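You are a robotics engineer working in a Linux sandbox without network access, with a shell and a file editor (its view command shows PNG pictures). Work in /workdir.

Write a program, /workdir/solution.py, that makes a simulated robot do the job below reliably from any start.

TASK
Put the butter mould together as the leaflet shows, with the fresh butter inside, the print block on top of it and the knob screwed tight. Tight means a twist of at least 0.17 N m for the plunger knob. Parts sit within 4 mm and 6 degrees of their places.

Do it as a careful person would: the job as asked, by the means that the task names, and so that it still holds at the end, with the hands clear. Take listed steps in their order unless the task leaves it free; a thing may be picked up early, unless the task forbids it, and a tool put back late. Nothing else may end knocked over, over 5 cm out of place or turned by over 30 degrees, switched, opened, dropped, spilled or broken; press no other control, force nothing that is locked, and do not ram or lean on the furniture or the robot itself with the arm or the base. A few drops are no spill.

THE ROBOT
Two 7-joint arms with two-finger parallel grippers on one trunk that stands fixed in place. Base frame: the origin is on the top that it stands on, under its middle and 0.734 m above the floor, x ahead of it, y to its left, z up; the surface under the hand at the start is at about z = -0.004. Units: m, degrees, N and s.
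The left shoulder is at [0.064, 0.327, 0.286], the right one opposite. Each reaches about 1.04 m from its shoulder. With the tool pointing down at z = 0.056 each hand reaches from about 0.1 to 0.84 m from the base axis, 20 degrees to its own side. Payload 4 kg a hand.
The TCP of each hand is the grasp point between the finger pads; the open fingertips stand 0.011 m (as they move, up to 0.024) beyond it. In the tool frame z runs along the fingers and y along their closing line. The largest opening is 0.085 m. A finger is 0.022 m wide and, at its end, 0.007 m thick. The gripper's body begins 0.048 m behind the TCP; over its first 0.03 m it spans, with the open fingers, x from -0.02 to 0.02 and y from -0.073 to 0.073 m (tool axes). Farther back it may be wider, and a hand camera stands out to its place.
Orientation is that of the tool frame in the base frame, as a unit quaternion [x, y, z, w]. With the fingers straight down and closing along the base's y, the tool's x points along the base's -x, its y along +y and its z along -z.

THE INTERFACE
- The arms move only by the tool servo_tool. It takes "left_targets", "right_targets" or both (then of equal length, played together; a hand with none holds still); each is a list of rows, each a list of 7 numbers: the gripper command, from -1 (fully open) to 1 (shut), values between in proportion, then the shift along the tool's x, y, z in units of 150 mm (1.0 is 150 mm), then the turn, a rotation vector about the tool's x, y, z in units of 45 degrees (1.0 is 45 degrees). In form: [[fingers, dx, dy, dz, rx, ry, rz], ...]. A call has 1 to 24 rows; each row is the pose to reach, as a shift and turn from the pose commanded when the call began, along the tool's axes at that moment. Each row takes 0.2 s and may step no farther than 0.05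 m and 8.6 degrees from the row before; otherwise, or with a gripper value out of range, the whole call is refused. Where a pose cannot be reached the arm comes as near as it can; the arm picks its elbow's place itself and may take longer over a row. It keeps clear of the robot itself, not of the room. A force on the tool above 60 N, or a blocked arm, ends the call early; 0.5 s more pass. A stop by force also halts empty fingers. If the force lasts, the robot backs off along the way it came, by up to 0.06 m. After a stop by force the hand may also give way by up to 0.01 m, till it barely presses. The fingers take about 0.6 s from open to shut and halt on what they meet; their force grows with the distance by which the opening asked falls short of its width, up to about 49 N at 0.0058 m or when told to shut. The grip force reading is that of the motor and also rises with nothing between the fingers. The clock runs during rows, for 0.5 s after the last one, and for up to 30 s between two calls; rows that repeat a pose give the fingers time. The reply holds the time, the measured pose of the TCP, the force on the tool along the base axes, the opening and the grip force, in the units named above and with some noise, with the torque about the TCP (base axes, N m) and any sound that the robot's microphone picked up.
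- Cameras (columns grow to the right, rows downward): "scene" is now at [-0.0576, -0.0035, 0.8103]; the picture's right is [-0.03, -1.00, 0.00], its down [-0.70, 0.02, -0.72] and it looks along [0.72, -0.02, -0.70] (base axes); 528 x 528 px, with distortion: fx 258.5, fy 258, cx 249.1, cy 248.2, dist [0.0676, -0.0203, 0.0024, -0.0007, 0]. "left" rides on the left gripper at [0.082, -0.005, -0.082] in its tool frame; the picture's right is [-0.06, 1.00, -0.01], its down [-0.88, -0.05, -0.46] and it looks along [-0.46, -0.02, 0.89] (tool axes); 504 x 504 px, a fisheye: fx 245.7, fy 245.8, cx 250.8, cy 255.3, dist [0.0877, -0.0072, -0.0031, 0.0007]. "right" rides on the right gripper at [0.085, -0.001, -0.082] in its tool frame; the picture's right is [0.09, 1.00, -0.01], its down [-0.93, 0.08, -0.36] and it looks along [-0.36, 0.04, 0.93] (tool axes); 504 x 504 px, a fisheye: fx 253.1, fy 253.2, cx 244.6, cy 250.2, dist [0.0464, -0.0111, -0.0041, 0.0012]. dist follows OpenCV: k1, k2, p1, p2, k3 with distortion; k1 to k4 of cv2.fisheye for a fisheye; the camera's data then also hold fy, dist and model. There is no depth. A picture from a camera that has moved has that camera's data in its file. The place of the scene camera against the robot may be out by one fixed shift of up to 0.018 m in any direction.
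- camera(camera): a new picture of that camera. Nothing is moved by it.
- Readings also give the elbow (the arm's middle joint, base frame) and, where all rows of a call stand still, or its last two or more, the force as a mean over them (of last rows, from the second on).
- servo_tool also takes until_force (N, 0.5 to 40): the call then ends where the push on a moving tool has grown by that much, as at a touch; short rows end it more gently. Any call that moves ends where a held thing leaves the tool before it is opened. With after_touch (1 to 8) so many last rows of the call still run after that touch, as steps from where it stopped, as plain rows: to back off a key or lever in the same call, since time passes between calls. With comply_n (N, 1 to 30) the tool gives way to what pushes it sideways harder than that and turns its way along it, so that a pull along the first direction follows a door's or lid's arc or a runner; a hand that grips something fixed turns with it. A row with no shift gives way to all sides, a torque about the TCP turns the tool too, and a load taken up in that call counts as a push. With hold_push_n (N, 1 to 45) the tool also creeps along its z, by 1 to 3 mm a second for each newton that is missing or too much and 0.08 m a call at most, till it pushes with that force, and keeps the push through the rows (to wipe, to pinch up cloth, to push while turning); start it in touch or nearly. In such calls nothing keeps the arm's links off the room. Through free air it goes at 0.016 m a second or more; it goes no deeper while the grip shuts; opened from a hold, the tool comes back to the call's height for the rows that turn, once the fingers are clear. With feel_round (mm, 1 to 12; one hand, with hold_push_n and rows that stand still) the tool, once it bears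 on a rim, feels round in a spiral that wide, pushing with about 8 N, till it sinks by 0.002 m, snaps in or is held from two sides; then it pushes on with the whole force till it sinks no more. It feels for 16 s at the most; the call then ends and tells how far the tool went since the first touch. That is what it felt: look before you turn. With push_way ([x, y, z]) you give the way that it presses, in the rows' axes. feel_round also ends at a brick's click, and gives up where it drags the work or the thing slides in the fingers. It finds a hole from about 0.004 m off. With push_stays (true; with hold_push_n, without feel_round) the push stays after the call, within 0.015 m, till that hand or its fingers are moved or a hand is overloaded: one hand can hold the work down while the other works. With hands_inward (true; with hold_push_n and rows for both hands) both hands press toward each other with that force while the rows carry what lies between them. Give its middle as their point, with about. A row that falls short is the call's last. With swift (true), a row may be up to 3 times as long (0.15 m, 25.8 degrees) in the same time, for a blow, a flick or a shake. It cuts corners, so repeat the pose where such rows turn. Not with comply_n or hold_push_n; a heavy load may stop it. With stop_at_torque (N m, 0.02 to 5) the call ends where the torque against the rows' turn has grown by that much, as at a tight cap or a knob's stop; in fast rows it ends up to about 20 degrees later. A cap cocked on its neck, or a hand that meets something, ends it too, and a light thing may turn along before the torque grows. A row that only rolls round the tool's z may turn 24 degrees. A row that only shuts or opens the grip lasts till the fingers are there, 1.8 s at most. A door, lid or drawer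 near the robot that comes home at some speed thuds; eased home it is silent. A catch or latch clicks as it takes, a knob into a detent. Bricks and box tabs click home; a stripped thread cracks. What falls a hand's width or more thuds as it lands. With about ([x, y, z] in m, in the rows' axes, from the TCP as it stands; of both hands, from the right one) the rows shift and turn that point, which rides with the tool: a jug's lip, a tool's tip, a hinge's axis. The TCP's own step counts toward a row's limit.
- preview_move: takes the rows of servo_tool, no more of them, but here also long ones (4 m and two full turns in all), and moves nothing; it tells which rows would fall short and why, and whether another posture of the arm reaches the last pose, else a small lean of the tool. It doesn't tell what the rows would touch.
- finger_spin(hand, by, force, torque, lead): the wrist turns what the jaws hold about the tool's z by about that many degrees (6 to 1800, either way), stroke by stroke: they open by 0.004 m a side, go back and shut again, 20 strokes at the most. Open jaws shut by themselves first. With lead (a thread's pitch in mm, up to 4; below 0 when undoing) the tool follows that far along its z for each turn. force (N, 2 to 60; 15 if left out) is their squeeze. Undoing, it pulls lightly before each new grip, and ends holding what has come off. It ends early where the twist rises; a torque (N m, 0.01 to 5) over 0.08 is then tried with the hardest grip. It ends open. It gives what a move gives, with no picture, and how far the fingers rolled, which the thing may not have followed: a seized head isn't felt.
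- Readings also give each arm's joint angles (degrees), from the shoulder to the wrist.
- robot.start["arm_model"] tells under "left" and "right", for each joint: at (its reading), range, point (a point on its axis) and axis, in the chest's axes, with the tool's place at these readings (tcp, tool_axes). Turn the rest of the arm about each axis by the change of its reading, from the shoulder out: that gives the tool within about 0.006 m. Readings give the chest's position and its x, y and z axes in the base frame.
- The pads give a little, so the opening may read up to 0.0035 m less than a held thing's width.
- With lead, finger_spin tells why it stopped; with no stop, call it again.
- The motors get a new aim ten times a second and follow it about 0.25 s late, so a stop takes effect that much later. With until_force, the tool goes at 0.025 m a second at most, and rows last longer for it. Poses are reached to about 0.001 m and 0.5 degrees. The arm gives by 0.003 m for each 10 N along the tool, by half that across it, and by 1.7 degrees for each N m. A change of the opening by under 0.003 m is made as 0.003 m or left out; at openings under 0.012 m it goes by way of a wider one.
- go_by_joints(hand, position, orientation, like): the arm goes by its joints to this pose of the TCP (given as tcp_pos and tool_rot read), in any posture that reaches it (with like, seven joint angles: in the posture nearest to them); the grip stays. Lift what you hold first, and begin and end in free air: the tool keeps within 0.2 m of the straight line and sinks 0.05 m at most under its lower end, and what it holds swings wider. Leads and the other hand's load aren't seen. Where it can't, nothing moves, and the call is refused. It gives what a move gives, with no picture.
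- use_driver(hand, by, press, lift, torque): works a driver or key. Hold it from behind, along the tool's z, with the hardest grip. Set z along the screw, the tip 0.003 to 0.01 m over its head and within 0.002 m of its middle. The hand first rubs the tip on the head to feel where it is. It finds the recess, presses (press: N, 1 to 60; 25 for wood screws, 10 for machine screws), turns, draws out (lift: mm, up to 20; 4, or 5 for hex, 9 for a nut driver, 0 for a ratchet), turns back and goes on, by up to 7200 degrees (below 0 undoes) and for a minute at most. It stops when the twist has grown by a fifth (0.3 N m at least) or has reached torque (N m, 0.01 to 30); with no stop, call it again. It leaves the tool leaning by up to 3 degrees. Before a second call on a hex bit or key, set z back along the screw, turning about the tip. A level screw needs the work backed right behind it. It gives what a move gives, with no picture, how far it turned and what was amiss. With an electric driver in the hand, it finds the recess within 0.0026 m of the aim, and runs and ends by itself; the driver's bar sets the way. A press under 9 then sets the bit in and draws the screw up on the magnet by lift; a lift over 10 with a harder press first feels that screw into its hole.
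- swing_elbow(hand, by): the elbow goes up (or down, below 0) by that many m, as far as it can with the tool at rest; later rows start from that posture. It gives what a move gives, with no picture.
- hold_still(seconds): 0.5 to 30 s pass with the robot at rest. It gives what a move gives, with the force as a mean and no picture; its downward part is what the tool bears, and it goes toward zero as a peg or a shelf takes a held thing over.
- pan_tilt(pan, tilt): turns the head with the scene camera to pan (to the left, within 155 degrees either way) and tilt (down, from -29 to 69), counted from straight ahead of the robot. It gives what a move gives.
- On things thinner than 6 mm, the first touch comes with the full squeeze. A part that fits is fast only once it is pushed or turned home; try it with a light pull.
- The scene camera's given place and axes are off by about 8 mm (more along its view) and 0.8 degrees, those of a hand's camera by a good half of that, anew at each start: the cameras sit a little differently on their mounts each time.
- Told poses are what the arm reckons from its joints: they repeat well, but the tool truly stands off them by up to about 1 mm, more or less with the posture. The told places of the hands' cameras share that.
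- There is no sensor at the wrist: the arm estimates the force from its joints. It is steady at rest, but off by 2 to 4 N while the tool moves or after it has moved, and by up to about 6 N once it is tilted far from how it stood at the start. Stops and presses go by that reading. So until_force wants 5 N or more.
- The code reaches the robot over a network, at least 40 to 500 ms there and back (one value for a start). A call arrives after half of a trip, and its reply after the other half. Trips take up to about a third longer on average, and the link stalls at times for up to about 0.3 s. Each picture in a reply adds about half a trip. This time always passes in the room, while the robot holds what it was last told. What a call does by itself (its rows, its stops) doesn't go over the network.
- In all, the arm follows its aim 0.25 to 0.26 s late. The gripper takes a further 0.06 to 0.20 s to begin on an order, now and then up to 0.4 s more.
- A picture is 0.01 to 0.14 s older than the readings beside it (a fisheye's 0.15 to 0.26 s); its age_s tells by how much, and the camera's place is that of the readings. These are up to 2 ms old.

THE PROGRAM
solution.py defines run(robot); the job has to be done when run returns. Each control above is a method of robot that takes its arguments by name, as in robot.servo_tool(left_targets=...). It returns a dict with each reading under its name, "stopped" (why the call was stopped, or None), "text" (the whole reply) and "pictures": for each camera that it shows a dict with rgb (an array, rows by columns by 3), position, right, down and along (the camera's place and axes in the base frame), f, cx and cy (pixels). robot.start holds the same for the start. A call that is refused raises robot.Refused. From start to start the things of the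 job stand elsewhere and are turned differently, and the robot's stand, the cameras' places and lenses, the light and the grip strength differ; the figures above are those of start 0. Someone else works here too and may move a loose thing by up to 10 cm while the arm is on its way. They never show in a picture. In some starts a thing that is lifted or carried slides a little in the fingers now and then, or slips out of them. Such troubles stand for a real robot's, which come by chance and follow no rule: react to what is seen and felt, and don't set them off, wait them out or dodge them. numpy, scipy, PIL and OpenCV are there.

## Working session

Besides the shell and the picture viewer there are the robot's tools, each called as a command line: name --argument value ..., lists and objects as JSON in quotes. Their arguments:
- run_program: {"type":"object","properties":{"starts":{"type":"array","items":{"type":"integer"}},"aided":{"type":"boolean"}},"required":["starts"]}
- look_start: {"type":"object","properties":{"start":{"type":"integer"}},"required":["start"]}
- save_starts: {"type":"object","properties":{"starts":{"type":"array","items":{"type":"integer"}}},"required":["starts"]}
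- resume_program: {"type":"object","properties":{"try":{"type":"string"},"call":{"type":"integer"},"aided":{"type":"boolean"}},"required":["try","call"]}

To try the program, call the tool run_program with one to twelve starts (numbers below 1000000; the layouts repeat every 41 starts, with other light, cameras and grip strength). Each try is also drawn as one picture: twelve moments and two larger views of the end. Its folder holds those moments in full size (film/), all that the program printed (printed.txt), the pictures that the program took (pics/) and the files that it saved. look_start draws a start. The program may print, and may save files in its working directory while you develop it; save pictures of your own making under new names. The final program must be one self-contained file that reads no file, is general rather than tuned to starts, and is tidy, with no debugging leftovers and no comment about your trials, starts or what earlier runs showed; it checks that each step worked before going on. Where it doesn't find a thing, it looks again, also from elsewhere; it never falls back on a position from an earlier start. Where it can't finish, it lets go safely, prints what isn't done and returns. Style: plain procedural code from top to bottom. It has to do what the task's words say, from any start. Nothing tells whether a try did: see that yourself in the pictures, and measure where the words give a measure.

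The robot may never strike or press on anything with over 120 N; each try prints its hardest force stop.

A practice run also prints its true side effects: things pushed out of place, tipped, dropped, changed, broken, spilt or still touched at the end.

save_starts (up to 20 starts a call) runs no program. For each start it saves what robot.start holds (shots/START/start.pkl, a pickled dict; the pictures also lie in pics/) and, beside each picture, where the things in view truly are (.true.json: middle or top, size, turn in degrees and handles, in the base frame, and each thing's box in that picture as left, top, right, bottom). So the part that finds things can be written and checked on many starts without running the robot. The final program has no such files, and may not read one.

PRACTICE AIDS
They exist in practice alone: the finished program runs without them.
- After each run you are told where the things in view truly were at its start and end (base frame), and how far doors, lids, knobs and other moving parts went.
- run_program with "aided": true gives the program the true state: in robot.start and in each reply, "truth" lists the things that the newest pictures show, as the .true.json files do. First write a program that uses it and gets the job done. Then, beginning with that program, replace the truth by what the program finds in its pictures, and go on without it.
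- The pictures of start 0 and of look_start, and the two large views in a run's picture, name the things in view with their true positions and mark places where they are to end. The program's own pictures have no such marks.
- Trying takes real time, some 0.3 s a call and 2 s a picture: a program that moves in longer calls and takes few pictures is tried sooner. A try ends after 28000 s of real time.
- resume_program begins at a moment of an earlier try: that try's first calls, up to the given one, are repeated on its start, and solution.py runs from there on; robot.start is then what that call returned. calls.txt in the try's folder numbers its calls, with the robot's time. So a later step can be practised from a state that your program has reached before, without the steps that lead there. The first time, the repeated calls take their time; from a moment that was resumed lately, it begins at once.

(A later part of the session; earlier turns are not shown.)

```bash
cd /workdir && cat src/e_survey.py
```

```text
# ---------------------------------------------------------------- learning where everything is

FOUND = 0.55
RESTING = spread((4, 4, 0.05), (0.05, 0.05, 4))


def missing():
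    return [part for part in job.loose if part.pose is None]


def settle(part):
    """A part that nearly stands on the board does stand on it."""
    level = job.base.pose[2, 3]
    if lean(part.pose[:3, 2]) < 3.5 and abs(part.pose[2, 3] - level) < 0.003:
        x, y, _ = moved(part.pose, 0.7 * size(part.kind)[2] * Z)
        part.pose = shift(x, y, level) @ turn(Z, heading(part.pose[:, 0]))


def identify(views):
    """Finds the parts that stand on the board, then those across its edge, then those on the table."""
    for drop in scaled("board", (0, 6, 12)):
        for kinds in (("side", "end", "print block", "butter"), ("yoke", "knob")):
            guesses = [guess for kind in kinds if kind in [part.kind for part in missing()]
                       for guess in standing_guesses(views, kind, job.board.pose @ shift(z=-drop), (0.5, 0.27))]
            dbg("identify", drop, [(g.kind, round(s, 2), mm(middle(g))) for s, g in guesses if s > 0.35])  #DBG
            for score, guess in sorted(guesses, key=lambda entry: -entry[0]):
                wanted = [part for part in missing() if part.kind == guess.kind]
                if wanted and score > FOUND and not overlaps(guess):
                    wanted[0].pose = guess.pose
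                    settle(wanted[0])
                    if guess.kind == "side":
                        face_grooves(views, wanted[0])


def board_views(hand):
    way = 1 if hand == "left" else -1
    return look_from(hand, [viewpoint(job.board.pose, way * x, y, 0.315, yaw)
                            for x, (y, yaw) in product((0.1, 0.33), ((0.12, -90), (-0.14, 90)))])


def base_views(hand):
    way = 1 if hand == "left" else -1
    stations = ((0, 0.02, 0.225, -90, -15), (way * 0.13, 0, 0.21, 90 + way * 90, 20),
                (0, -0.13, 0.21, 90, 20), (-way * 0.06, 0, 0.225, 90 - way * 90, 0))
    return look_from(hand, [viewpoint(job.base.pose, *station) for station in stations])


def feel_level(hand, views):
    """Touches a bare spot of the board with shut fingers; gives how much higher it is than the cameras made it."""
    area = job.board.pose, (0.2, 0.13), 0.004
    bare = cv2.GaussianBlur(plan_view(views, "board", *area)[..., 2], (0, 0), 8, borderType=cv2.BORDER_CONSTANT)
    for spot in level_grid(*area).reshape(-1, 3)[np.argsort(-bare.ravel())]:
        touching = shift(*spot) @ shift(z=finger_reach(0) - 0.001) @ turn(Z, 180) @ turn(Y, 180)
        near, high = shift(z=0.01) @ touching, shift(z=0.1) @ touching
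        if posture(hand, high, touching) is not None and is_clear(near, hand_boxes(0.01), others(job.board), 0.02):
            break
    else:
        raise RuntimeError("no bare spot of the board is within reach")
    travel(hand, high, touching)
    set_fingers(hand, 0)
    move(hand, near, 0.015)
    if move(hand, shift(z=-0.01) @ touching, 0.001, until_force=7):
        raise RuntimeError("the board is not to be felt")
    higher = (tool(hand) - touching)[2, 3]
    dbg("felt", mm(higher), job.reply[f"{hand}_wrist_force"], mm(moved(inv(job.board.pose), spot)))  #DBG
    rise(hand)
    set_fingers(hand, WIDE_OPEN)
    return higher


def survey():
    """Finds the board, the base and the parts, and with them the parts' scale and how the cameras sit."""
    job.scale, job.mount = 0.97, dict.fromkeys((*HANDS, "scene"), np.eye(4))
    for part in job.parts:
        part.pose = None
    hands = [(tool(hand), opening(hand)) for hand in HANDS]
    views = [make_view(name, picture, hands) for name, picture in (job.reply.get("pictures") or {}).items()]
    for hand in HANDS:
        rise(hand, HIGH)
    for hand in HANDS:
        park(hand)
    for pan, tilt in ((0, 58), (25, 50), (-25, 50)):
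        call("pan_tilt", pan=pan, tilt=tilt)
        views += look(*job.mount)
        find_board(views)
        if job.board.pose is not None:
            break
    else:
        raise RuntimeError("the work board is not to be seen")
    find_leaflet(views)
    dbg("board", mm(job.board.pose[:3, 3]), heading(job.board.pose[:, 0]), "leaflet", mm(job.leaflet.pose[:3, 3]), heading(job.leaflet.pose[:, 0]))  #DBG

    views = board_views("right") + board_views("left")
    tops = find_rectangles(views, "base", size("base")[:2], job.board.pose @ shift(z=0.03), (0.3, 0.22), 0.004, 1)
    if not tops:
        raise RuntimeError("the mould's base is not to be seen")
    job.base.pose = tops[0] @ shift(z=-0.03) @ FLIPS[int(tops[0][:, 0] @ job.board.pose[:, 0] < 0)]
    find_leaflet(views)
    close = base_views("left") + base_views("right")
    for reach in (12, 12, 8, 6):
        tried = copies(views + close)
        fit(tried, [job.base], [spread(10, (0.3, 0.3, 3))], (reach, 6, 4), calibrate=True)
    dbg("base", mm(job.base.pose[:3, 3]), heading(job.base.pose[:, 0]), match(tried, job.base), job.scale)  #DBG
    if (match(tried, job.base) or 0) < FOUND:
        raise RuntimeError("the mould's base doesn't look as it should")

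    job.board.pose = at_height(job.board.pose, job.base.pose[2, 3])
    ranges = np.arange(-0.05, 0.051, 0.004), np.arange(-0.04, 0.041, 0.004), np.arange(-4, 4.1, 0.5)
    job.board.pose = best_pose(views, job.board, [job.board.pose @ shift(x, y) @ turn(Z, yaw)
                                                  for x, y, yaw in product(*ranges)])
    fit(copies(views), [job.board], [spread((4, 4, 0.001), (0.001, 0.001, 1))])
    find_leaflet(views)
    dbg("board", mm(job.board.pose[:3, 3]), heading(job.board.pose[:, 0]), "leaflet", mm(job.leaflet.pose[:3, 3]), heading(job.leaflet.pose[:, 0]))  #DBG
    identify(views)
    found = [part for part in [job.base, *job.loose] if part.pose is not None]
    fit(views + close, found, [spread(3, 3)] * len(found), (4, 3, 2, 2), calibrate=True)
    for part in found:
        settle(part)

    correction = shift(z=feel_level("right", views))
    for part in others(None):
        part.pose = correction @ part.pose
    for view in views[0], views[-1]:
        job.mount[view.name] = inv(view.told) @ correction @ view.told @ job.mount[view.name]
    job.surveyed = True
    dbg("survey scale", job.scale, [(p.kind, mm(middle(p)), round(heading(p.pose[:, 0]), 1), round(match(views, p), 2)) for p in found])  #DBG


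def track(views, part, belief, least, guesses=()):
    """Measures a part anew near where it was. False, and nothing changed, if it matches by less than least."""
    before = part.pose
    starts = [(0.06, before, (2, 2, 2)), (0, before, (10, 8, 6, 4, 3, 2))]
    starts += [(0, guess, (3, 2, 2, 2)) for guess in guesses]
    results = []
    for trust, start, reaches in starts:
        part.pose, tried = start, copies(views)
        fit(tried, [part], [belief], reaches)
        score = match(tried, part) or 0.0
        results.append((score + trust, score, part.pose))
    _, score, pose = max(results, key=lambda result: result[0])
    dbg("track", part.kind, " | ".join("%s%.2f %s" % ("*" if r[2] is pose else "", r[1], delta(before, r[2]) if r[2] is pose else "") for i, r in enumerate(results) if i < 2 or r[2] is pose))  #DBG
    part.pose = pose if score >= least else before
    return score >= least


def views_around(point, radius, height, count):
    """Views of a point from all round, by the nearer hand; from other sides after each setback."""
    hand = min(HANDS, key=lambda hand: norm((SHOULDER[hand] - point)[:2]) + 0.3 * norm(tool(hand)[:2, 3] - point[:2]))
    yaws = heading(point - SHOULDER[hand]) + (np.arange(count) + 0.4 * job.setbacks) * 360 / count
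    return look_from(hand, [viewpoint(shift(*point[:2]) @ turn(Z, yaw), -radius, 0, height, 0) for yaw in yaws])


def close_views(guess):
    """Views from just high enough for the fingers to pass over the parts nearby."""
    near = [part for part in [guess, job.base, *job.loose]
            if part.pose is not None and norm(middle(part) - middle(guess)) < 0.25]
    top = max(corners(part)[:, 2].max() for part in near)
    return views_around(middle(guess), 0.07, max(0.195, top + 0.125), 3)


def examine(views, guess):
    """Tells from close views which way up a guess lies; gives how well it matches then, and the fitted part."""
    kind, core = guess.kind, cores(guess.kind)[0].mean(1)
    fitted = [try_pose(views, kind, guess.pose @ about(core, way), spread(4, 6)) for way in LOOKALIKES[kind]]
    dbg("examine", kind, mm(middle(guess)), *("%.2f(%d)" % (s, lean(g.pose[:3, 2])) for s, g in fitted[:8]))  #DBG
    _, guess = max(fitted, key=lambda entry: entry[0] + 0.02 * (lean(entry[1].pose[:3, 2]) < 10) - overlaps(entry[1]))
    if kind == "print block":
        face_stud(views, guess)
    if kind == "butter" and guess.pose[2, 2] < 0:
        guess.pose = flipped(guess, FLIPS[2])
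    score, guess = try_pose(views, kind, guess.pose, spread(3, 3))
    return score - 0.5 * overlaps(guess), guess


def distinct(guesses, distance):
    """The guessed parts, best first, but for those that lie near a better one."""
    kept = []
    for _, guess in sorted(guesses, key=lambda entry: -entry[0]):
        if all(norm(middle(guess) - middle(other)) > distance for other in kept):
            kept.append(guess)
    return kept


def finds_around(point, kind, last):
    """Yields (match, part) for what looks like that kind of part near a point, each one seen from close up."""
    views, centre = views_around(point, 0.12, 0.3, 4), shift(*point[:2], job.board.pose[2, 3])
    guesses = fallen_guesses(views, kind, centre, 0.22) + standing_guesses(views, kind, centre, (0.24, 0.24))
    guesses = [(score, guess) for score, guess in guesses if not overlaps(guess)]
    if last is not None:
        score, guess = try_pose(views, kind, last, spread(4, 4))
        guesses.append((score + 0.1, guess))
    guesses = [(score, guess) for score, guess in guesses if score > 0.42]
    dbg("seek", kind, mm(point), *("%.2f%s" % (s, np.round(middle(g), 3)) for s, g in sorted(guesses, key=lambda entry: -entry[0])[:3]))  #DBG
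    for lead in distinct(guesses, 0.05)[:3]:
        views = close_views(lead)
        rivals = [guess for guess in distinct(guesses, 0.008) if norm(middle(guess) - middle(lead)) < 0.05]
        yield max((examine(views, rival) for rival in rivals[:3]), key=lambda entry: entry[0])


def seek(part):
    """Finds a part whose place is in doubt: around that place, and unless it is plain there, all over the board."""
    last, best, pose = part.pose, FOUND, None
    points = ([] if last is None else [middle(part)]) + list(moved(job.board.pose, np.outer((0, 0.33, -0.33), X)))
    part.pose = None
    for score, guess in (find for point in points for find in finds_around(point, part.kind, last)):
        dbg("examined", part.kind, score, mm(middle(guess)), lean(guess.pose[:3, 2]))  #DBG
        if score > 0.5 and last is not None and norm((guess.pose - last)[:2, 3]) < 0.14:
            score += 0.08
        if score > best:
            best, pose = score, guess.pose
        if best > 0.68 + 0.03 * job.setbacks:
            break
    if pose is None:
        job.setbacks += 2
        raise RuntimeError(f"the {part.kind} is not to be found")
    part.pose = pose
    settle(part)
```

```bash
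cd /workdir && sed -n 1,420p src/f_job.py
```

```text
# ---------------------------------------------------------------- the mould

# The leaflet's steps: the kind of part, and its x, y, z (mm) and yaw on the base.
SEATS = [("side", 0, -33, 18, 0), ("side", 0, 33, 18, 180), ("end", -55, 0, 30, 90), ("end", 55, 0, 30, 90),
         ("yoke", -75, 0, 61, 90), ("yoke", 75, 0, 61, 90), ("butter", 0, 0, 30, 0),
         ("print block", 0, 0, 70, 0), ("knob", 0, 0, 98, 0)]
# In mm: how far above its seat a part begins to go in, and how far above it the fingers may let go.
WAY_IN = {"side": 12, "end": 54, "yoke": 23, "butter": 54, "print block": 14, "knob": 12}
LET_GO = {"side": 4, "end": 10, "yoke": 6, "butter": 35, "print block": 6, "knob": 10.5}
# From attempt to attempt: a part's shift on the base in mm, or the knob's tip in degrees.
NUDGES = (0, 0), (0, 0), (0.8, 0.8), (-0.8, -0.8), (0.8, -0.8), (-0.8, 0.8)
KNOB_TIPS = 0, 4, -4, 0, 8, -8
THREAD_LENGTH, THREAD_PITCH = 8.5, 1.25
TIGHT = 0.35
MOST_SETBACKS = 10


def seated(*kinds):
    return [part for part in job.loose if part.seat and (not kinds or part.kind in kinds)]


def open_seats():
    return [seat for seat in SEATS if seat not in [part.seat for part in job.loose]]


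def seat_pose(seat):
    """Where a part belongs; the ends and yokes follow the sides, which have some play, and the knob its stud."""
    kind, x, y, z, yaw = seat
    if kind == "knob" and seated("print block"):
        return seated("print block")[0].pose @ shift(z=size("print block")[2])
    frame, skew = job.base.pose, 0
    if kind in ("end", "yoke") and len(seated("side")) == 2:
        far, near = (moved(inv(frame) @ side.pose, size("side")[2] * Z)
                     for side in sorted(seated("side"), key=lambda side: side.seat))
        frame, skew = frame @ shift(*(far + near)[:2] / 2), heading(near - far) - 90
    return frame @ shift(*scaled(kind, (x, y, z))) @ turn(Z, yaw + skew)


def nearest_turn(part, seat):
    """Of the poses in which a part fits its seat, the one turned least from its own."""
    home = seat_pose(seat)
    yaw = heading((inv(home) @ part.pose)[:, 0])
    return home @ turn(Z, {"side": 0, "knob": yaw}.get(part.kind, 180 * round(yaw / 180)))


def sits(part, seat):
    """Whether a part is in its seat; the knob may still stand up on the thread."""
    ideal = new_part(part.kind, nearest_turn(part, seat))
    off = middle(part) - middle(ideal)
    dbg("sits", seat, mm(off), delta(ideal.pose, part.pose))  #DBG
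    height, angle = (0.012, 8) if part.kind == "knob" else (0.002, 4.5)
    return norm(off[:2]) < 0.0033 and -0.006 < off[2] < height and angle_between(ideal.pose, part.pose) < angle


def track_mould(views):
    """Measures the base anew, also if it was moved, and with it a held part and those that guide it in."""
    before, belief = job.base.pose, spread((3, 3, 0.05), (0.01, 0.01, 2))
    if not track(views, job.base, belief, 0.6):
        steps = np.arange(-0.12, 0.121, 0.005)
        grid = [before @ shift(x, y) for x, y in product(steps, steps)]
        guesses = [best_pose(views, job.base, [pose @ turn(Z, yaw) for pose in grid]) for yaw in range(-45, 46, 3)]
        if not track(views, job.base, belief, 0.4, guesses):
            raise RuntimeError("the mould is not where it was")
    for part in seated():
        part.pose = job.base.pose @ inv(before) @ part.pose
    guides = seated("side", "print block")
    parts, beliefs = [job.base, *guides], [belief] + [spread((0.5, 0.5, 0.01), (0.05, 0.05, 0.3))] * len(guides)
    if job.held:
        parts, beliefs = parts + [job.held.part], beliefs + [spread(1, (0.1, 1, 0.3), tool(job.held.hand))]
    was = parts[-1].pose  #DBG
    fit(views, parts, beliefs, (2, 2, 2))
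    dbg("guides", [delta(nearest_turn(p, p.seat), p.pose) for p in guides], "last", delta(was, parts[-1].pose))  #DBG


# ---------------------------------------------------------------- choosing a grip

# In mm: how far the fingertips go over a part.
GRIP_DEPTH = {"side": 24, "end": 22, "yoke": 10.5, "butter": 15, "print block": 12.5, "knob": 23}


def grip_frames(kind):
    """Turns of a part's frame that put y along a line to close the jaws on, and z toward the hand."""
    lines = [turn(Z, yaw) for yaw in range(0, 180, 15)] if kind == "knob" else [np.eye(4), turn(Z, 90), turn(X, 90)]
    return [line @ turn(Y, face) @ turn(Z, flip) for line in lines for face in (0, 90, 180, 270) for flip in (0, 180)]


def grips(kind):
    """The ways to hold a part, each with the tool's pose in the part's frame.

    For more reach the hand may come at a yoke askew; the jaws then tip it into line.
    """
    for core, frame in product(cores(kind), grip_frames(kind)):
        length, width, height = norm(frame[:3, :3].T * np.ptp(core, axis=1), axis=1)
        if width > 0.07:
            continue
        can_place = frame[2, 2] > 0.9 and abs(width - size(kind)[1]) < 0.001
        offsets = (0,) if kind == "knob" else (0, 0.1, -0.1, 0.2, -0.2, 0.3, -0.3)
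        leans = [(tilt, 0) for tilt in range(-48, 49, 12)] + [(0, 8), (0, -8), (0, 15), (0, -15)] * (kind == "yoke")
        for offset, share, (tilt, askew) in product(offsets, (1, 0.7), leans):
            depth = share * min(scaled(kind, GRIP_DEPTH[kind]), height - 0.002)
            corner = 0.008 * np.cos(np.radians(tilt)) + 0.011 * abs(np.sin(np.radians(tilt)))
            pads = shift(*core.mean(1)) @ frame @ shift(offset * length, 0, height / 2 - depth + corner)
            pose, approach = (pads @ turn(Y, 180 + tilt) @ turn(X, roll) @ shift(z=0.008 - finger_reach(width))
                              for roll in (0, askew))
            cost = abs(offset) * (40 if kind == "butter" else 10) + 6 * (1 - share) + abs(tilt) / 20 + abs(askew) / 6
            yield SimpleNamespace(pose=pose, approach=approach, width=width, can_place=can_place, cost=cost)


def reach_cost(hand, pose):
    """How awkward it is for a hand to come down to a pose from the carrying height; infinite if it can't."""
    angles = posture(hand, pose, backed(pose, 0.04), above(hand, pose)) if lean(-pose[:3, 2]) < 55 else None
    if angles is None:
        return np.inf
    across = max(0, -pose[1, 3] * np.sign(SHOULDER[hand][1]))
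    return lean(-pose[:3, 2]) / 20 + abs(angles[2]) / 30 + (angles[6] / 200) ** 2 + 4 * across


def ways_to_take(parts, choice, toward):
    """The ways to pick up one of the parts with one of the grips, easiest first."""
    ways = []
    for grip, part, hand in product(choice, parts, HANDS):
        pose = part.pose @ grip.approach
        cost = grip.cost + reach_cost(hand, pose) + 2 * norm(middle(part) - toward)
        for used, tried in job.failed_grips:
            cost += 0.7 * (hand == used) + 1.6 * (norm((pose - tried)[:, 3]) < 0.007) * (1 + (norm(pose - tried) < 0.1))
        if cost < np.inf:
            ways += [SimpleNamespace(cost=cost + extra, part=part, hand=hand, grip=grip, gape=grip.width + play)
                     for extra, play in ((0, min(0.024, WIDE_OPEN - grip.width)), (0.8, 0.008))]
    for way in sorted(ways, key=lambda way: way.cost):
        part, shut = way.part, hand_boxes(way.grip.width + 0.002)
        pose = part.pose @ way.grip.approach
        if (is_clear(part.pose @ way.grip.pose, shut, [part], 0) and is_clear(pose, shut, others(part), 0.001)
                and all(is_clear(backed(pose, up), hand_boxes(way.gape), others(part), 0.0015) for up in (0, 0.03))):
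            yield way


def pose_at_seat(hand, part, grip_pose, width, seat):
    """The easiest pose of the tool with a part, held that way, in its seat. None if the hand doesn't fit there."""
    yaws = range(0, 360, {"side": 360, "knob": 30}.get(part.kind, 180))
    homes = [seat_pose(seat) @ turn(Z, yaw) @ grip_pose for yaw in yaws]
    for home in sorted(homes, key=lambda home: reach_cost(hand, home)):
        highest = shift(z=scaled(part.kind, LET_GO[part.kind])) @ home
        if reach_cost(hand, home) < np.inf and can_open(highest, width, part):
            return home
    return None


def can_open(pose, width, part):
    return all(is_clear(pose, hand_boxes(width + play), others(part), 0.0005) for play in (0, 0.008))


# ---------------------------------------------------------------- taking and placing

def close_on(hand, part, grip):
    """Eases the jaws shut to a little under a part's width: some 20 N on wood, 2 N on the soft butter."""
    squeezes, least, rows = (0.0026, 0.004), 10, 1
    if part.kind == "butter":
        squeezes, least, rows = (0.0019, 0.002, 0.0022, 0.0025, 0.003), 1.3, 20
    for squeeze in squeezes:
        set_fingers(hand, grip.width - squeeze + 0.006)
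        set_fingers(hand, grip.width - squeeze, rows)
        force = job.reply[f"{hand}_finger_force"]
        dbg("grip", part.kind, mm(grip.width), mm(opening(hand)), force)  #DBG
        if force > least:
            break
    if not (force > least and -0.0055 < opening(hand) - grip.width < 0.003):
        raise RuntimeError(f"the fingers missed the {part.kind}")
    off = inv(part.pose @ grip.approach) @ tool(hand)
    part.pose = tool(hand) @ inv(grip.pose @ twist([off[0, 3], 0, off[2, 3], 0, rotation_vector(off)[1], 0]))
    job.held = SimpleNamespace(hand=hand, part=part, width=grip.width)


def let_go(hand):
    """Opens the jaws a little, draws the hand clear of what they held, and opens them wide."""
    if job.held and job.held.hand == hand:
        job.held = None
    set_fingers(hand, min(opening(hand) + 0.009, WIDE_OPEN))
    if job.held:
        move(hand, job.aimed[hand] @ shift(z=-0.07), 0.01)
    elif tool(hand)[2, 3] < CARRY_HEIGHT - 0.01:
        move(hand, backed(job.aimed[hand], 0.04), 0.01)
    set_fingers(hand, WIDE_OPEN)


def track_held(views):
    """Measures how the held part lies between the pads, where it may have slid and turned."""
    hand, part = job.held.hand, job.held.part
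    pads = tool(hand) @ shift(z=finger_reach(job.held.width) - 0.008)
    for slide, tip, least in ((0.012, 20, 0.7), (0.024, 40, 0.4)):
        slides = [pads @ shift(x, 0, z) for x, z in product(np.arange(-slide, slide + 0.001, 0.002), repeat=2)]
        turns = [turn(Y, pitch) @ inv(pads) @ part.pose for pitch in np.arange(-tip, tip + 1, 2.5)]
        guesses = [best_pose(views, part, slides @ turned) for turned in turns]
        if track(views, part, spread((2, 1, 2), (0.1, 3, 0.2), pads), least, guesses):
            return
    raise RuntimeError(f"the {part.kind} is not in the fingers as it was")


def pick(way):
    hand, part, grip = way.hand, way.part, way.grip
    dbg("pick", part.kind, hand, "cost %.2f" % way.cost, mm(middle(part)), delta(np.eye(4), grip.approach), way.gape)  #DBG
    job.doubted = [part]
    job.failed_grips.append((hand, part.pose @ grip.approach))
    travel(hand, above(hand, part.pose @ grip.approach), part.pose @ grip.approach)
    for height in (0.04, 0.03):
        if not track(look(hand), part, RESTING, max(0.5 - 0.04 * job.setbacks, 0.35)):
            raise RuntimeError(f"the {part.kind} is not where it was")
        job.asked[hand] = WIDE_OPEN if height > 0.03 else way.gape
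        move(hand, backed(part.pose @ grip.approach, height))
    if not move(hand, part.pose @ grip.approach, 0.004, until_force=8):
        raise RuntimeError(f"the fingers met something on their way to the {part.kind}")
    close_on(hand, part, grip)
    job.failed_grips.clear()
    move(hand, shift(z=0.02) @ job.aimed[hand], 0.007)
    rise(hand)


def aim(seat):
    """Looks at the held part and the mould with both hands; gives the tool's pose with that part in its seat."""
    views = look(*HANDS)
    track_held(views)
    track_mould(views)
    return nearest_turn(job.held.part, seat) @ inv(job.held.part.pose) @ tool(job.held.hand)


def rub(hand, centre, radius):
    """Moves the hand once round a small level circle, so that a part which bears on a rim slips off it."""
    follow(hand, [shift(*radius * turn(Z, yaw)[:3, 0]) @ centre for yaw in range(0, 400, 20)] + [centre])


def nudged(home, attempt):
    """The tool's pose, varied for a further attempt: shifted a little, or with the knob tipped about its head."""
    hand, part = job.held.hand, job.held.part
    if part.kind == "knob":
        head = moved(inv(tool(hand)) @ part.pose, cores("knob")[0].mean(1))
        return home @ about(head, turn(Y, KNOB_TIPS[attempt]))
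    return shift(*job.base.pose[:3, :2] @ NUDGES[attempt] / 1000) @ home


def lower_in(seat, home):
    """Lowers the held part into its seat as far as the fingers fit. False if it sticks before that."""
    hand, part, width = job.held.hand, job.held.part, job.held.width
    way_in, highest = scaled(part.kind, (WAY_IN[part.kind], LET_GO[part.kind]))
    stop = scaled("knob", THREAD_LENGTH - 1.5) if part.kind == "knob" else -0.0005
    while not can_open(shift(z=stop) @ home, width, part):
        stop += 0.0005
        if stop > highest + 0.003:
            raise RuntimeError(f"the {part.kind} has slid so that the fingers are in the way")
    move(hand, shift(z=way_in + 0.003) @ home, 0.004)
    for radius in (0,) if part.kind == "butter" else (0, 0.0015, 0.0025):
        if radius:
            rub(hand, at_height(home, tool(hand)[2, 3] - 0.002), radius)
        move(hand, shift(z=stop) @ home, 0.002, until_force=8)
        short = part.pose[2, 3] - seat_pose(seat)[2, 3]
        dbg("lowered", part.kind, "stop", mm(stop), "short", mm(short), delta(nearest_turn(part, seat), part.pose))  #DBG
        if short < np.clip(highest + 0.0005, stop + 0.0012, stop + 0.003):
            return True
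    return False


def catch_thread():
    """Rubs the knob round on the stud. True if it plainly sinks on, or if the print block follows a light pull."""
    hand, knob, block = job.held.hand, job.held.part, seated("print block")[0]
    on_thread = seat_pose(SEATS[-1])[2, 3] + scaled("knob", THREAD_LENGTH)
    centre = at_height(job.aimed[hand], on_thread - 0.0015 + (tool(hand) - knob.pose)[2, 3])
    for radius in (0.0015, 0.003):
        rub(hand, centre, radius)
        dbg("rubbed", mm(knob.pose[2, 3] - on_thread))  #DBG
        if knob.pose[2, 3] < on_thread + 0.0003 and track(look(*HANDS), knob, spread(0.5, 0.5), 0.75):
            return True
    move(hand, shift(z=0.009) @ centre, 0.002)
    lifted = shift(z=knob.pose[2, 3] - on_thread) @ block.pose
    caught = best_pose(look(*HANDS), block, [block.pose, lifted]) is lifted
    dbg("pulled", caught)  #DBG
    if caught:
        move(hand, centre, 0.002, until_force=6)
    return caught


def place(seat):
    hand, part = job.held.hand, job.held.part
    home = pose_at_seat(hand, part, inv(part.pose) @ tool(hand), job.held.width, seat)
    if home is None:
        raise RuntimeError(f"the {part.kind} can't be put in as it is held")
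    travel(hand, above(hand, home, max(CARRY_HEIGHT, tool(hand)[2, 3])), home)
    watch(OTHER[hand], seat_pose(seat)[:3, 3], [home])
    hover = shift(z=scaled(part.kind, WAY_IN[part.kind] + 8))
    move(hand, hover @ aim(seat), 0.02)
    if part.kind != "butter":
        set_fingers(hand, 0)
    for attempt in range(len(NUDGES)):
        home = nudged(aim(seat), attempt)
        if lower_in(seat, home) and (part.kind != "knob" or catch_thread()):
            break
        move(hand, hover @ home, 0.008)
    else:
        raise RuntimeError(f"the {part.kind} doesn't go in")
    let_go(hand)
    part.pose = shift(z=scaled("knob", THREAD_LENGTH) * (part.kind == "knob")) @ nearest_turn(part, seat)
    views = look(*HANDS)
    track_mould(views)
    if not (track(views, part, spread(1, 1), 0.5) and sits(part, seat)):
        seek(part)
        if not sits(part, seat):
            raise RuntimeError(f"the {part.kind} doesn't sit in its place")
    part.seat, job.doubted, job.setbacks = seat, [], 0
    rise(hand)


def free_spots(hand, part, grip_pose):
    """Poses of the tool that set a held part down on the board, on the face away from the hand; easiest first."""
    rest = inv(min(grip_frames(part.kind), key=lambda frame: frame[:, 2] @ grip_pose[:, 2]))
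    half = np.abs(rest[:3, :3]) @ size(part.kind) / 2
    on_spot = shift(z=half[2]) @ rest @ shift(z=-size(part.kind)[2] / 2) @ grip_pose
    spots = []
    for x, y, yaw in product(np.arange(-0.33, 0.34, 0.03), np.arange(-0.12, 0.13, 0.02), range(0, 360, 90)):
        spot = job.board.pose @ shift(x, y) @ turn(Z, yaw)
        cost = reach_cost(hand, spot @ on_spot) + 5 * abs(norm(spot[:2, 3] - SHOULDER[hand][:2]) - 0.5)
        if cost < np.inf and (np.abs((x, y)) + np.abs(moved(turn(Z, yaw), half))[:2] < size("board")[:2] / 2).all():
            spots.append((cost, spot))
    for margin, (_, spot) in product((0.035, 0.02, 0.008), sorted(spots, key=lambda entry: entry[0])):
        room = np.array([[(-side, side) for side in half[:2] + margin] + [(0.002, 2 * half[2])]])
        if is_clear(spot, room, others(part), 0):
            yield spot @ on_spot


def set_down():
    hand, part = job.held.hand, job.held.part
    spots = list(islice(free_spots(hand, part, inv(part.pose) @ tool(hand)), 40))
    if not spots:
        raise RuntimeError(f"there is no room to put the {part.kind} down")
    spot = next((spot for spot in spots if can_open(spot, job.held.width, part)), spots[0])
    job.doubted = [part]
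    park(OTHER[hand])
    rise(hand)
    travel(hand, above(hand, spot), spot)
    move(hand, shift(z=0.03) @ spot, 0.02)
    move(hand, spot, 0.002, until_force=7)
    let_go(hand)
    rise(hand)


# ---------------------------------------------------------------- turning a fallen part over

def meeting_pose(grip_poses):
    """Where to hold a part in the air so that both hands reach their grips on it. None if there is no such pose."""
    left, right = (-grip_poses[hand][:3, 2] for hand in ("left", "right"))
    across, up = (left - right) / norm(left - right), (left + right) / norm(left + right)
    level = np.eye(4)
    level[:3, :3] = np.cross(across, up), across, up
    level = level @ shift(*-sum(grip_poses.values())[:3, 3] / 2)
    for pitch, yaw, x in product((0, -30, 30), (0, 25, -25), (0.56, 0.48)):
        pose = shift(x, 0, 0.25) @ turn(Z, yaw) @ turn(Y, pitch) @ level
        if all(posture(hand, pose @ grip, pose @ grip @ shift(z=-0.08)) is not None
               and is_clear(pose @ grip, hand_boxes(WIDE_OPEN), [job.leaflet, *seated()], 0.04)
               for hand, grip in grip_poses.items()):
            return pose
    return None


def plan_handover(giver, part, held_at, width, seat):
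    """The other hand's grip to take a part over and seat it, and the part's pose meanwhile. None if there is none."""
    taker, alone = OTHER[giver], [new_part(part.kind, np.eye(4))]
    choice = [grip for grip in grips(part.kind) if grip.can_place and angle_between(grip.pose, grip.approach) < 1
              and -0.75 < grip.pose[:, 2] @ held_at[:, 2] < 0.2]
    for grip in sorted(choice, key=lambda grip: grip.cost):
        if all(gap_between(held_at @ shift(z=-away), hand_boxes(width + play), grip.pose @ shift(z=-short),
                           hand_boxes(grip.width + gape)) > 0.004
               for play, away, gape, short in ((0, 0, 0.014, 0), (0.009, 0, 0, 0), (0, 0, 0.014, 0.025),
                                               (0.009, 0.025, 0, 0))):
            pose = meeting_pose({giver: held_at, taker: grip.pose})
            if (pose is not None and is_clear(grip.pose, hand_boxes(grip.width + 0.002), alone, 0)
                    and pose_at_seat(taker, part, grip.pose, grip.width, seat) is not None):
                return grip, pose
    return None


def hand_over(seat):
    """Passes the held part to the other hand, which takes it by its top."""
    giver, taker, part = job.held.hand, OTHER[job.held.hand], job.held.part
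    held_at = inv(part.pose) @ tool(giver)
    plan = plan_handover(giver, part, held_at, job.held.width, seat)
    if plan is None:
        raise RuntimeError(f"the {part.kind} can't be passed on as it is held")
    grip, pose = plan
    dbg("handover", part.kind, "cost %.2f" % grip.cost, delta(np.eye(4), grip.pose))  #DBG
    travel(giver, pose @ held_at, pose @ held_at @ shift(z=-0.08))
    travel(taker, pose @ grip.pose @ shift(z=-0.08), pose @ grip.pose)
    track_held(look(*HANDS))
    job.asked[taker] = grip.width + 0.014
    move(taker, part.pose @ grip.pose @ shift(z=-0.035), 0.01)
    track_held(look(*HANDS))
    if not move(taker, part.pose @ grip.pose, 0.004, until_force=8):
        raise RuntimeError(f"the fingers met something on their way to the {part.kind}")
    close_on(taker, part, grip)
    let_go(giver)
    park(giver)


# ---------------------------------------------------------------- the leaflet's steps

def plan_push(part):
    """A hand, and the first and last pose of its shut fingers, to slide a part to where it can be taken. Or None."""
    lying, heights = part.pose, corners(part)[:, 2]
    yaws = [heading(axis) + turned for turned in (0, 180, 15, -15, 165, 195)
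            for axis in lying.T[:3] if abs(axis[2]) < 0.7]
    gap = 0.012 + 0.4 * np.ptp(heights)
    for distance, yaw in product((0.04, 0.08, 0.12), yaws):
        frame = shift(*middle(part)[:2], heights.min() + 0.005) @ turn(Z, yaw)
        steps = [shift(*along * frame[:3, 0]) for along in np.arange(0, distance + gap, 0.01)]
        goal = shift(*distance * frame[:3, 0]) @ lying
        path = [shift(z=0.003) @ step @ lying for step in steps]
        if ((np.abs((inv(job.board.pose) @ goal)[:2, 3]) > size("board")[:2] / 2 - 0.02).any()
                or not all(is_clear(pose, solid(part.kind), others(part), -0.002) for pose in path)):
            continue
        rear = moved(inv(frame), corners(part))[:, 0].min()
        firsts = [frame @ shift(rear - gap, aside, finger_reach(0)) @ turn(Z, spin) @ turn(Y, 180)
                  for aside, spin in product((0, 0.008, -0.008), (90, -90))]
        for first, hand in product(firsts, HANDS[::1 if lying[1, 3] < 0 else -1]):
            if (posture(hand, above(hand, first), first, steps[-1] @ first) is not None
                    and all(is_clear(step @ first, hand_boxes(0), others(part), 0.002) for step in steps)):
```

```bash
cd /workdir && sed -n 421,900p src/f_job.py
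```

```text
                part.pose = goal
                can_take = any(ways_to_take([part], grips(part.kind), middle(part)))
                part.pose = lying
                if can_take:
                    return hand, first, steps[-1] @ first
                break
    return None


def push(hand, first, last):
    park(OTHER[hand])
    travel(hand, above(hand, first), first, last)
    set_fingers(hand, 0)
    move(hand, shift(z=0.04) @ first)
    if move(hand, first, 0.004, until_force=8):
        move(hand, last, 0.004, until_force=8)
    let_go(hand)


def make_room(part):
    """Carries or slides a part that is hemmed in to a free spot, or else its nearest neighbour."""
    job.setbacks += 1
    near = [other for other in job.loose if not other.seat and norm(middle(other) - middle(part)) < 0.15]
    for other in sorted(near, key=lambda other: norm(middle(other) - middle(part))):
        job.doubted = [other]
        for way in ways_to_take([other], grips(other.kind), middle(other)):
            park(OTHER[way.hand])
            pick(way)
            set_down()
            return
        plan = plan_push(other)
        if plan:
            dbg("push", other.kind, plan[0], mm(plan[1][:3, 3]), mm(plan[2][:3, 3]))  #DBG
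            push(*plan)
            return
    job.doubted = [part]
    raise RuntimeError(f"no hand can take the {part.kind}")


def fill(seat):
    """Puts a part into a seat: directly, or by way of the other hand if it has fallen over."""
    kind, point = seat[0], seat_pose(seat)[:3, 3]
    parts = [part for part in job.loose if part.kind == kind and not part.seat]
    parts = [part for part in parts if lean(part.pose[:3, 2]) > 20] or parts
    for way in ways_to_take(parts, [grip for grip in grips(kind) if grip.can_place], point):
        home = pose_at_seat(way.hand, way.part, way.grip.pose, way.grip.width, seat)
        if home is not None:
            watch(OTHER[way.hand], point, [way.part.pose @ way.grip.approach, home])
            pick(way)
            place(seat)
            return
    for way in islice(ways_to_take(parts, grips(kind), point), 100):
        if plan_handover(way.hand, way.part, way.grip.pose, way.grip.width, seat):
            park(OTHER[way.hand])
            pick(way)
            hand_over(seat)
            place(seat)
            return
    make_room(parts[0])


def hold_base():
    """Presses an end of the base down with the two spread fingertips of one hand; gives that hand."""
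    for tilt, (hand, yaw) in product((40, 33), (("left", 0), ("right", 180), ("left", 180), ("right", 0))):
        tips = job.base.pose @ turn(Z, yaw) @ shift(*scaled("base", (95, 0, 37)))
        pose = tips @ turn(Y, 180 + tilt) @ turn(Z, 180) @ shift(z=-finger_reach(WIDE_OPEN))
        start = shift(z=0.03) @ pose @ shift(z=-0.06)
        if posture(hand, start, pose) is not None and clear_of_leaflet(start, 0.02):
            break
    else:
        raise RuntimeError("no hand can hold the mould's base")
    park(OTHER[hand])
    rise(hand)
    travel(hand, within_reach(hand, at_height(start, CARRY_HEIGHT)))
    travel(hand, start, pose)
    move(hand, shift(z=0.012) @ pose, 0.015)
    move(hand, pose, 0.004, until_force=8)
    follow(hand, [job.aimed[hand]] * 10, hold_push_n=30, push_way=(-pose[2, :3]).tolist(), push_stays=True)
    return hand


def release_base(hand):
    move(hand, shift(z=0.015) @ tool(hand), 0.005)
    move(hand, job.aimed[hand] @ shift(z=-0.06), 0.015)


def over_knob(hand):
    """The tool's pose for gripping the screwed-down knob, with the wrist wound back for half a turn."""
    centred = job.base.pose @ shift(z=scaled("knob", SEATS[-1][3] + 17) + finger_reach(size("knob")[1]))
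    poses = [centred @ turn(Z, yaw) @ turn(Y, 180) for yaw in range(0, 360, 10)]
    poses = [pose for pose in poses if reach_cost(hand, pose) < np.inf]
    if not poses:
        raise RuntimeError(f"the {hand} hand can't reach the knob")
    return min(poses, key=lambda pose: abs(posture(hand, pose)[6] * JOINT_SIGNS[hand][6] + 85))


def tighten():
    """Screws the knob down in half turns, centred on the mould anew for each, until a fresh grip turns it no more."""
    knob, stud = seated("knob")[0], moved(job.base.pose, scaled("knob", SEATS[-1][1:4]))
    width, pitch = size("knob")[1], scaled("knob", THREAD_PITCH)
    job.doubted = [knob]
    hand = OTHER[hold_base()]
    start = over_knob(hand)
    travel(hand, above(hand, start), start)
    height = knob.pose[2, 3] - stud[2]
    on_base = inv(job.base.pose) @ start
    for stroke in range(22):
        if stroke % 3 == 0:
            track_mould(look(*HANDS))
        job.asked[hand] = width + 0.014
        move(hand, shift(z=max(height, 0)) @ job.base.pose @ on_base, 0.008)
        free = call("finger_spin", hand=hand, by=170, lead=float(1000 * pitch), torque=TIGHT)
        took_twist = "torque asked for" in str(job.reply["stopped"])
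        if not free and (not took_twist or job.reply["fingers rolled"] < 30):
            break
        height -= pitch * job.reply["fingers rolled"] / 360
    let_go(hand)
    release_base(OTHER[hand])
    watch(OTHER[hand], stud, [start])
    knob.pose = nearest_turn(knob, SEATS[-1])
    views = look(*HANDS) + close_views(knob)
    track_mould(views)
    down = track(views, knob, spread(1.5, 0.5), 0.5) and knob.pose[2, 3] - stud[2] < 0.002
    if not (took_twist and down):
        raise RuntimeError("the knob is not tight yet")
    job.tight, job.doubted = True, []
    for part in seated("side", "yoke", "print block"):
        if track(views, part, spread(1, 0.5), 0.6) and not sits(part, part.seat):
            part.seat = None


# ---------------------------------------------------------------- the job

def stand_clear():
    """Puts down what is still held and lifts both hands clear of the work."""
    for hand in HANDS:
        if not (job.held and job.held.hand == hand):
            if job.asked[hand] < WIDE_OPEN:
                let_go(hand)
            rise(hand)
    if job.held:
        set_down()


def settle_doubts():
    """Looks for the parts whose place is in doubt, and notes whether they sit in a seat."""
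    while job.doubted or missing():
        part = (job.doubted or missing()).pop()
        part.seat = None
        seek(part)
        part.seat = next((seat for seat in open_seats() if seat[0] == part.kind and sits(part, seat)), None)


def withdraw():
    """Leaves the work with empty hands; what can't be put in a free spot is lowered where it is."""
    for attempt in range(3):
        try:
            if job.held and attempt:
                move(job.held.hand, at_height(job.aimed[job.held.hand], 0), until_force=8)
                let_go(job.held.hand)
            stand_clear()
            for hand in HANDS:
                park(hand)
            return
        except (RuntimeError, job.robot.Refused) as trouble:
            print(f"Setback: {trouble}.")


def run(robot):
    job.robot, job.reply, job.asked = robot, robot.start, dict.fromkeys(HANDS, WIDE_OPEN)
    job.aimed = {hand: tool(hand) for hand in HANDS}
    job.held, job.doubted, job.failed_grips = None, [], []
    job.surveyed, job.tight, job.setbacks = False, False, 0
    job.board, job.leaflet, job.base = new_part("board"), new_part("leaflet"), new_part("base")
    job.loose = [new_part(seat[0]) for seat in SEATS]
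    job.parts = [job.board, job.leaflet, job.base, *job.loose]

    while not job.tight and job.setbacks < MOST_SETBACKS:
        try:
            if not job.surveyed:
                survey()
            stand_clear()
            settle_doubts()
            if open_seats():
                fill(open_seats()[0])
            else:
                tighten()
        except (RuntimeError, job.robot.Refused) as trouble:
            dbg("TROUBLE", trouble)  #DBG
            print(f"Setback: {trouble}.")
            job.setbacks += 1
    withdraw()

    undone = [f"{seat[0]} not in its place" for seat in open_seats()] + ([] if job.tight else ["knob not tight"])
    print("Not done: " + ", ".join(undone) + "." if undone else "The mould is together and the knob is tight.")
```

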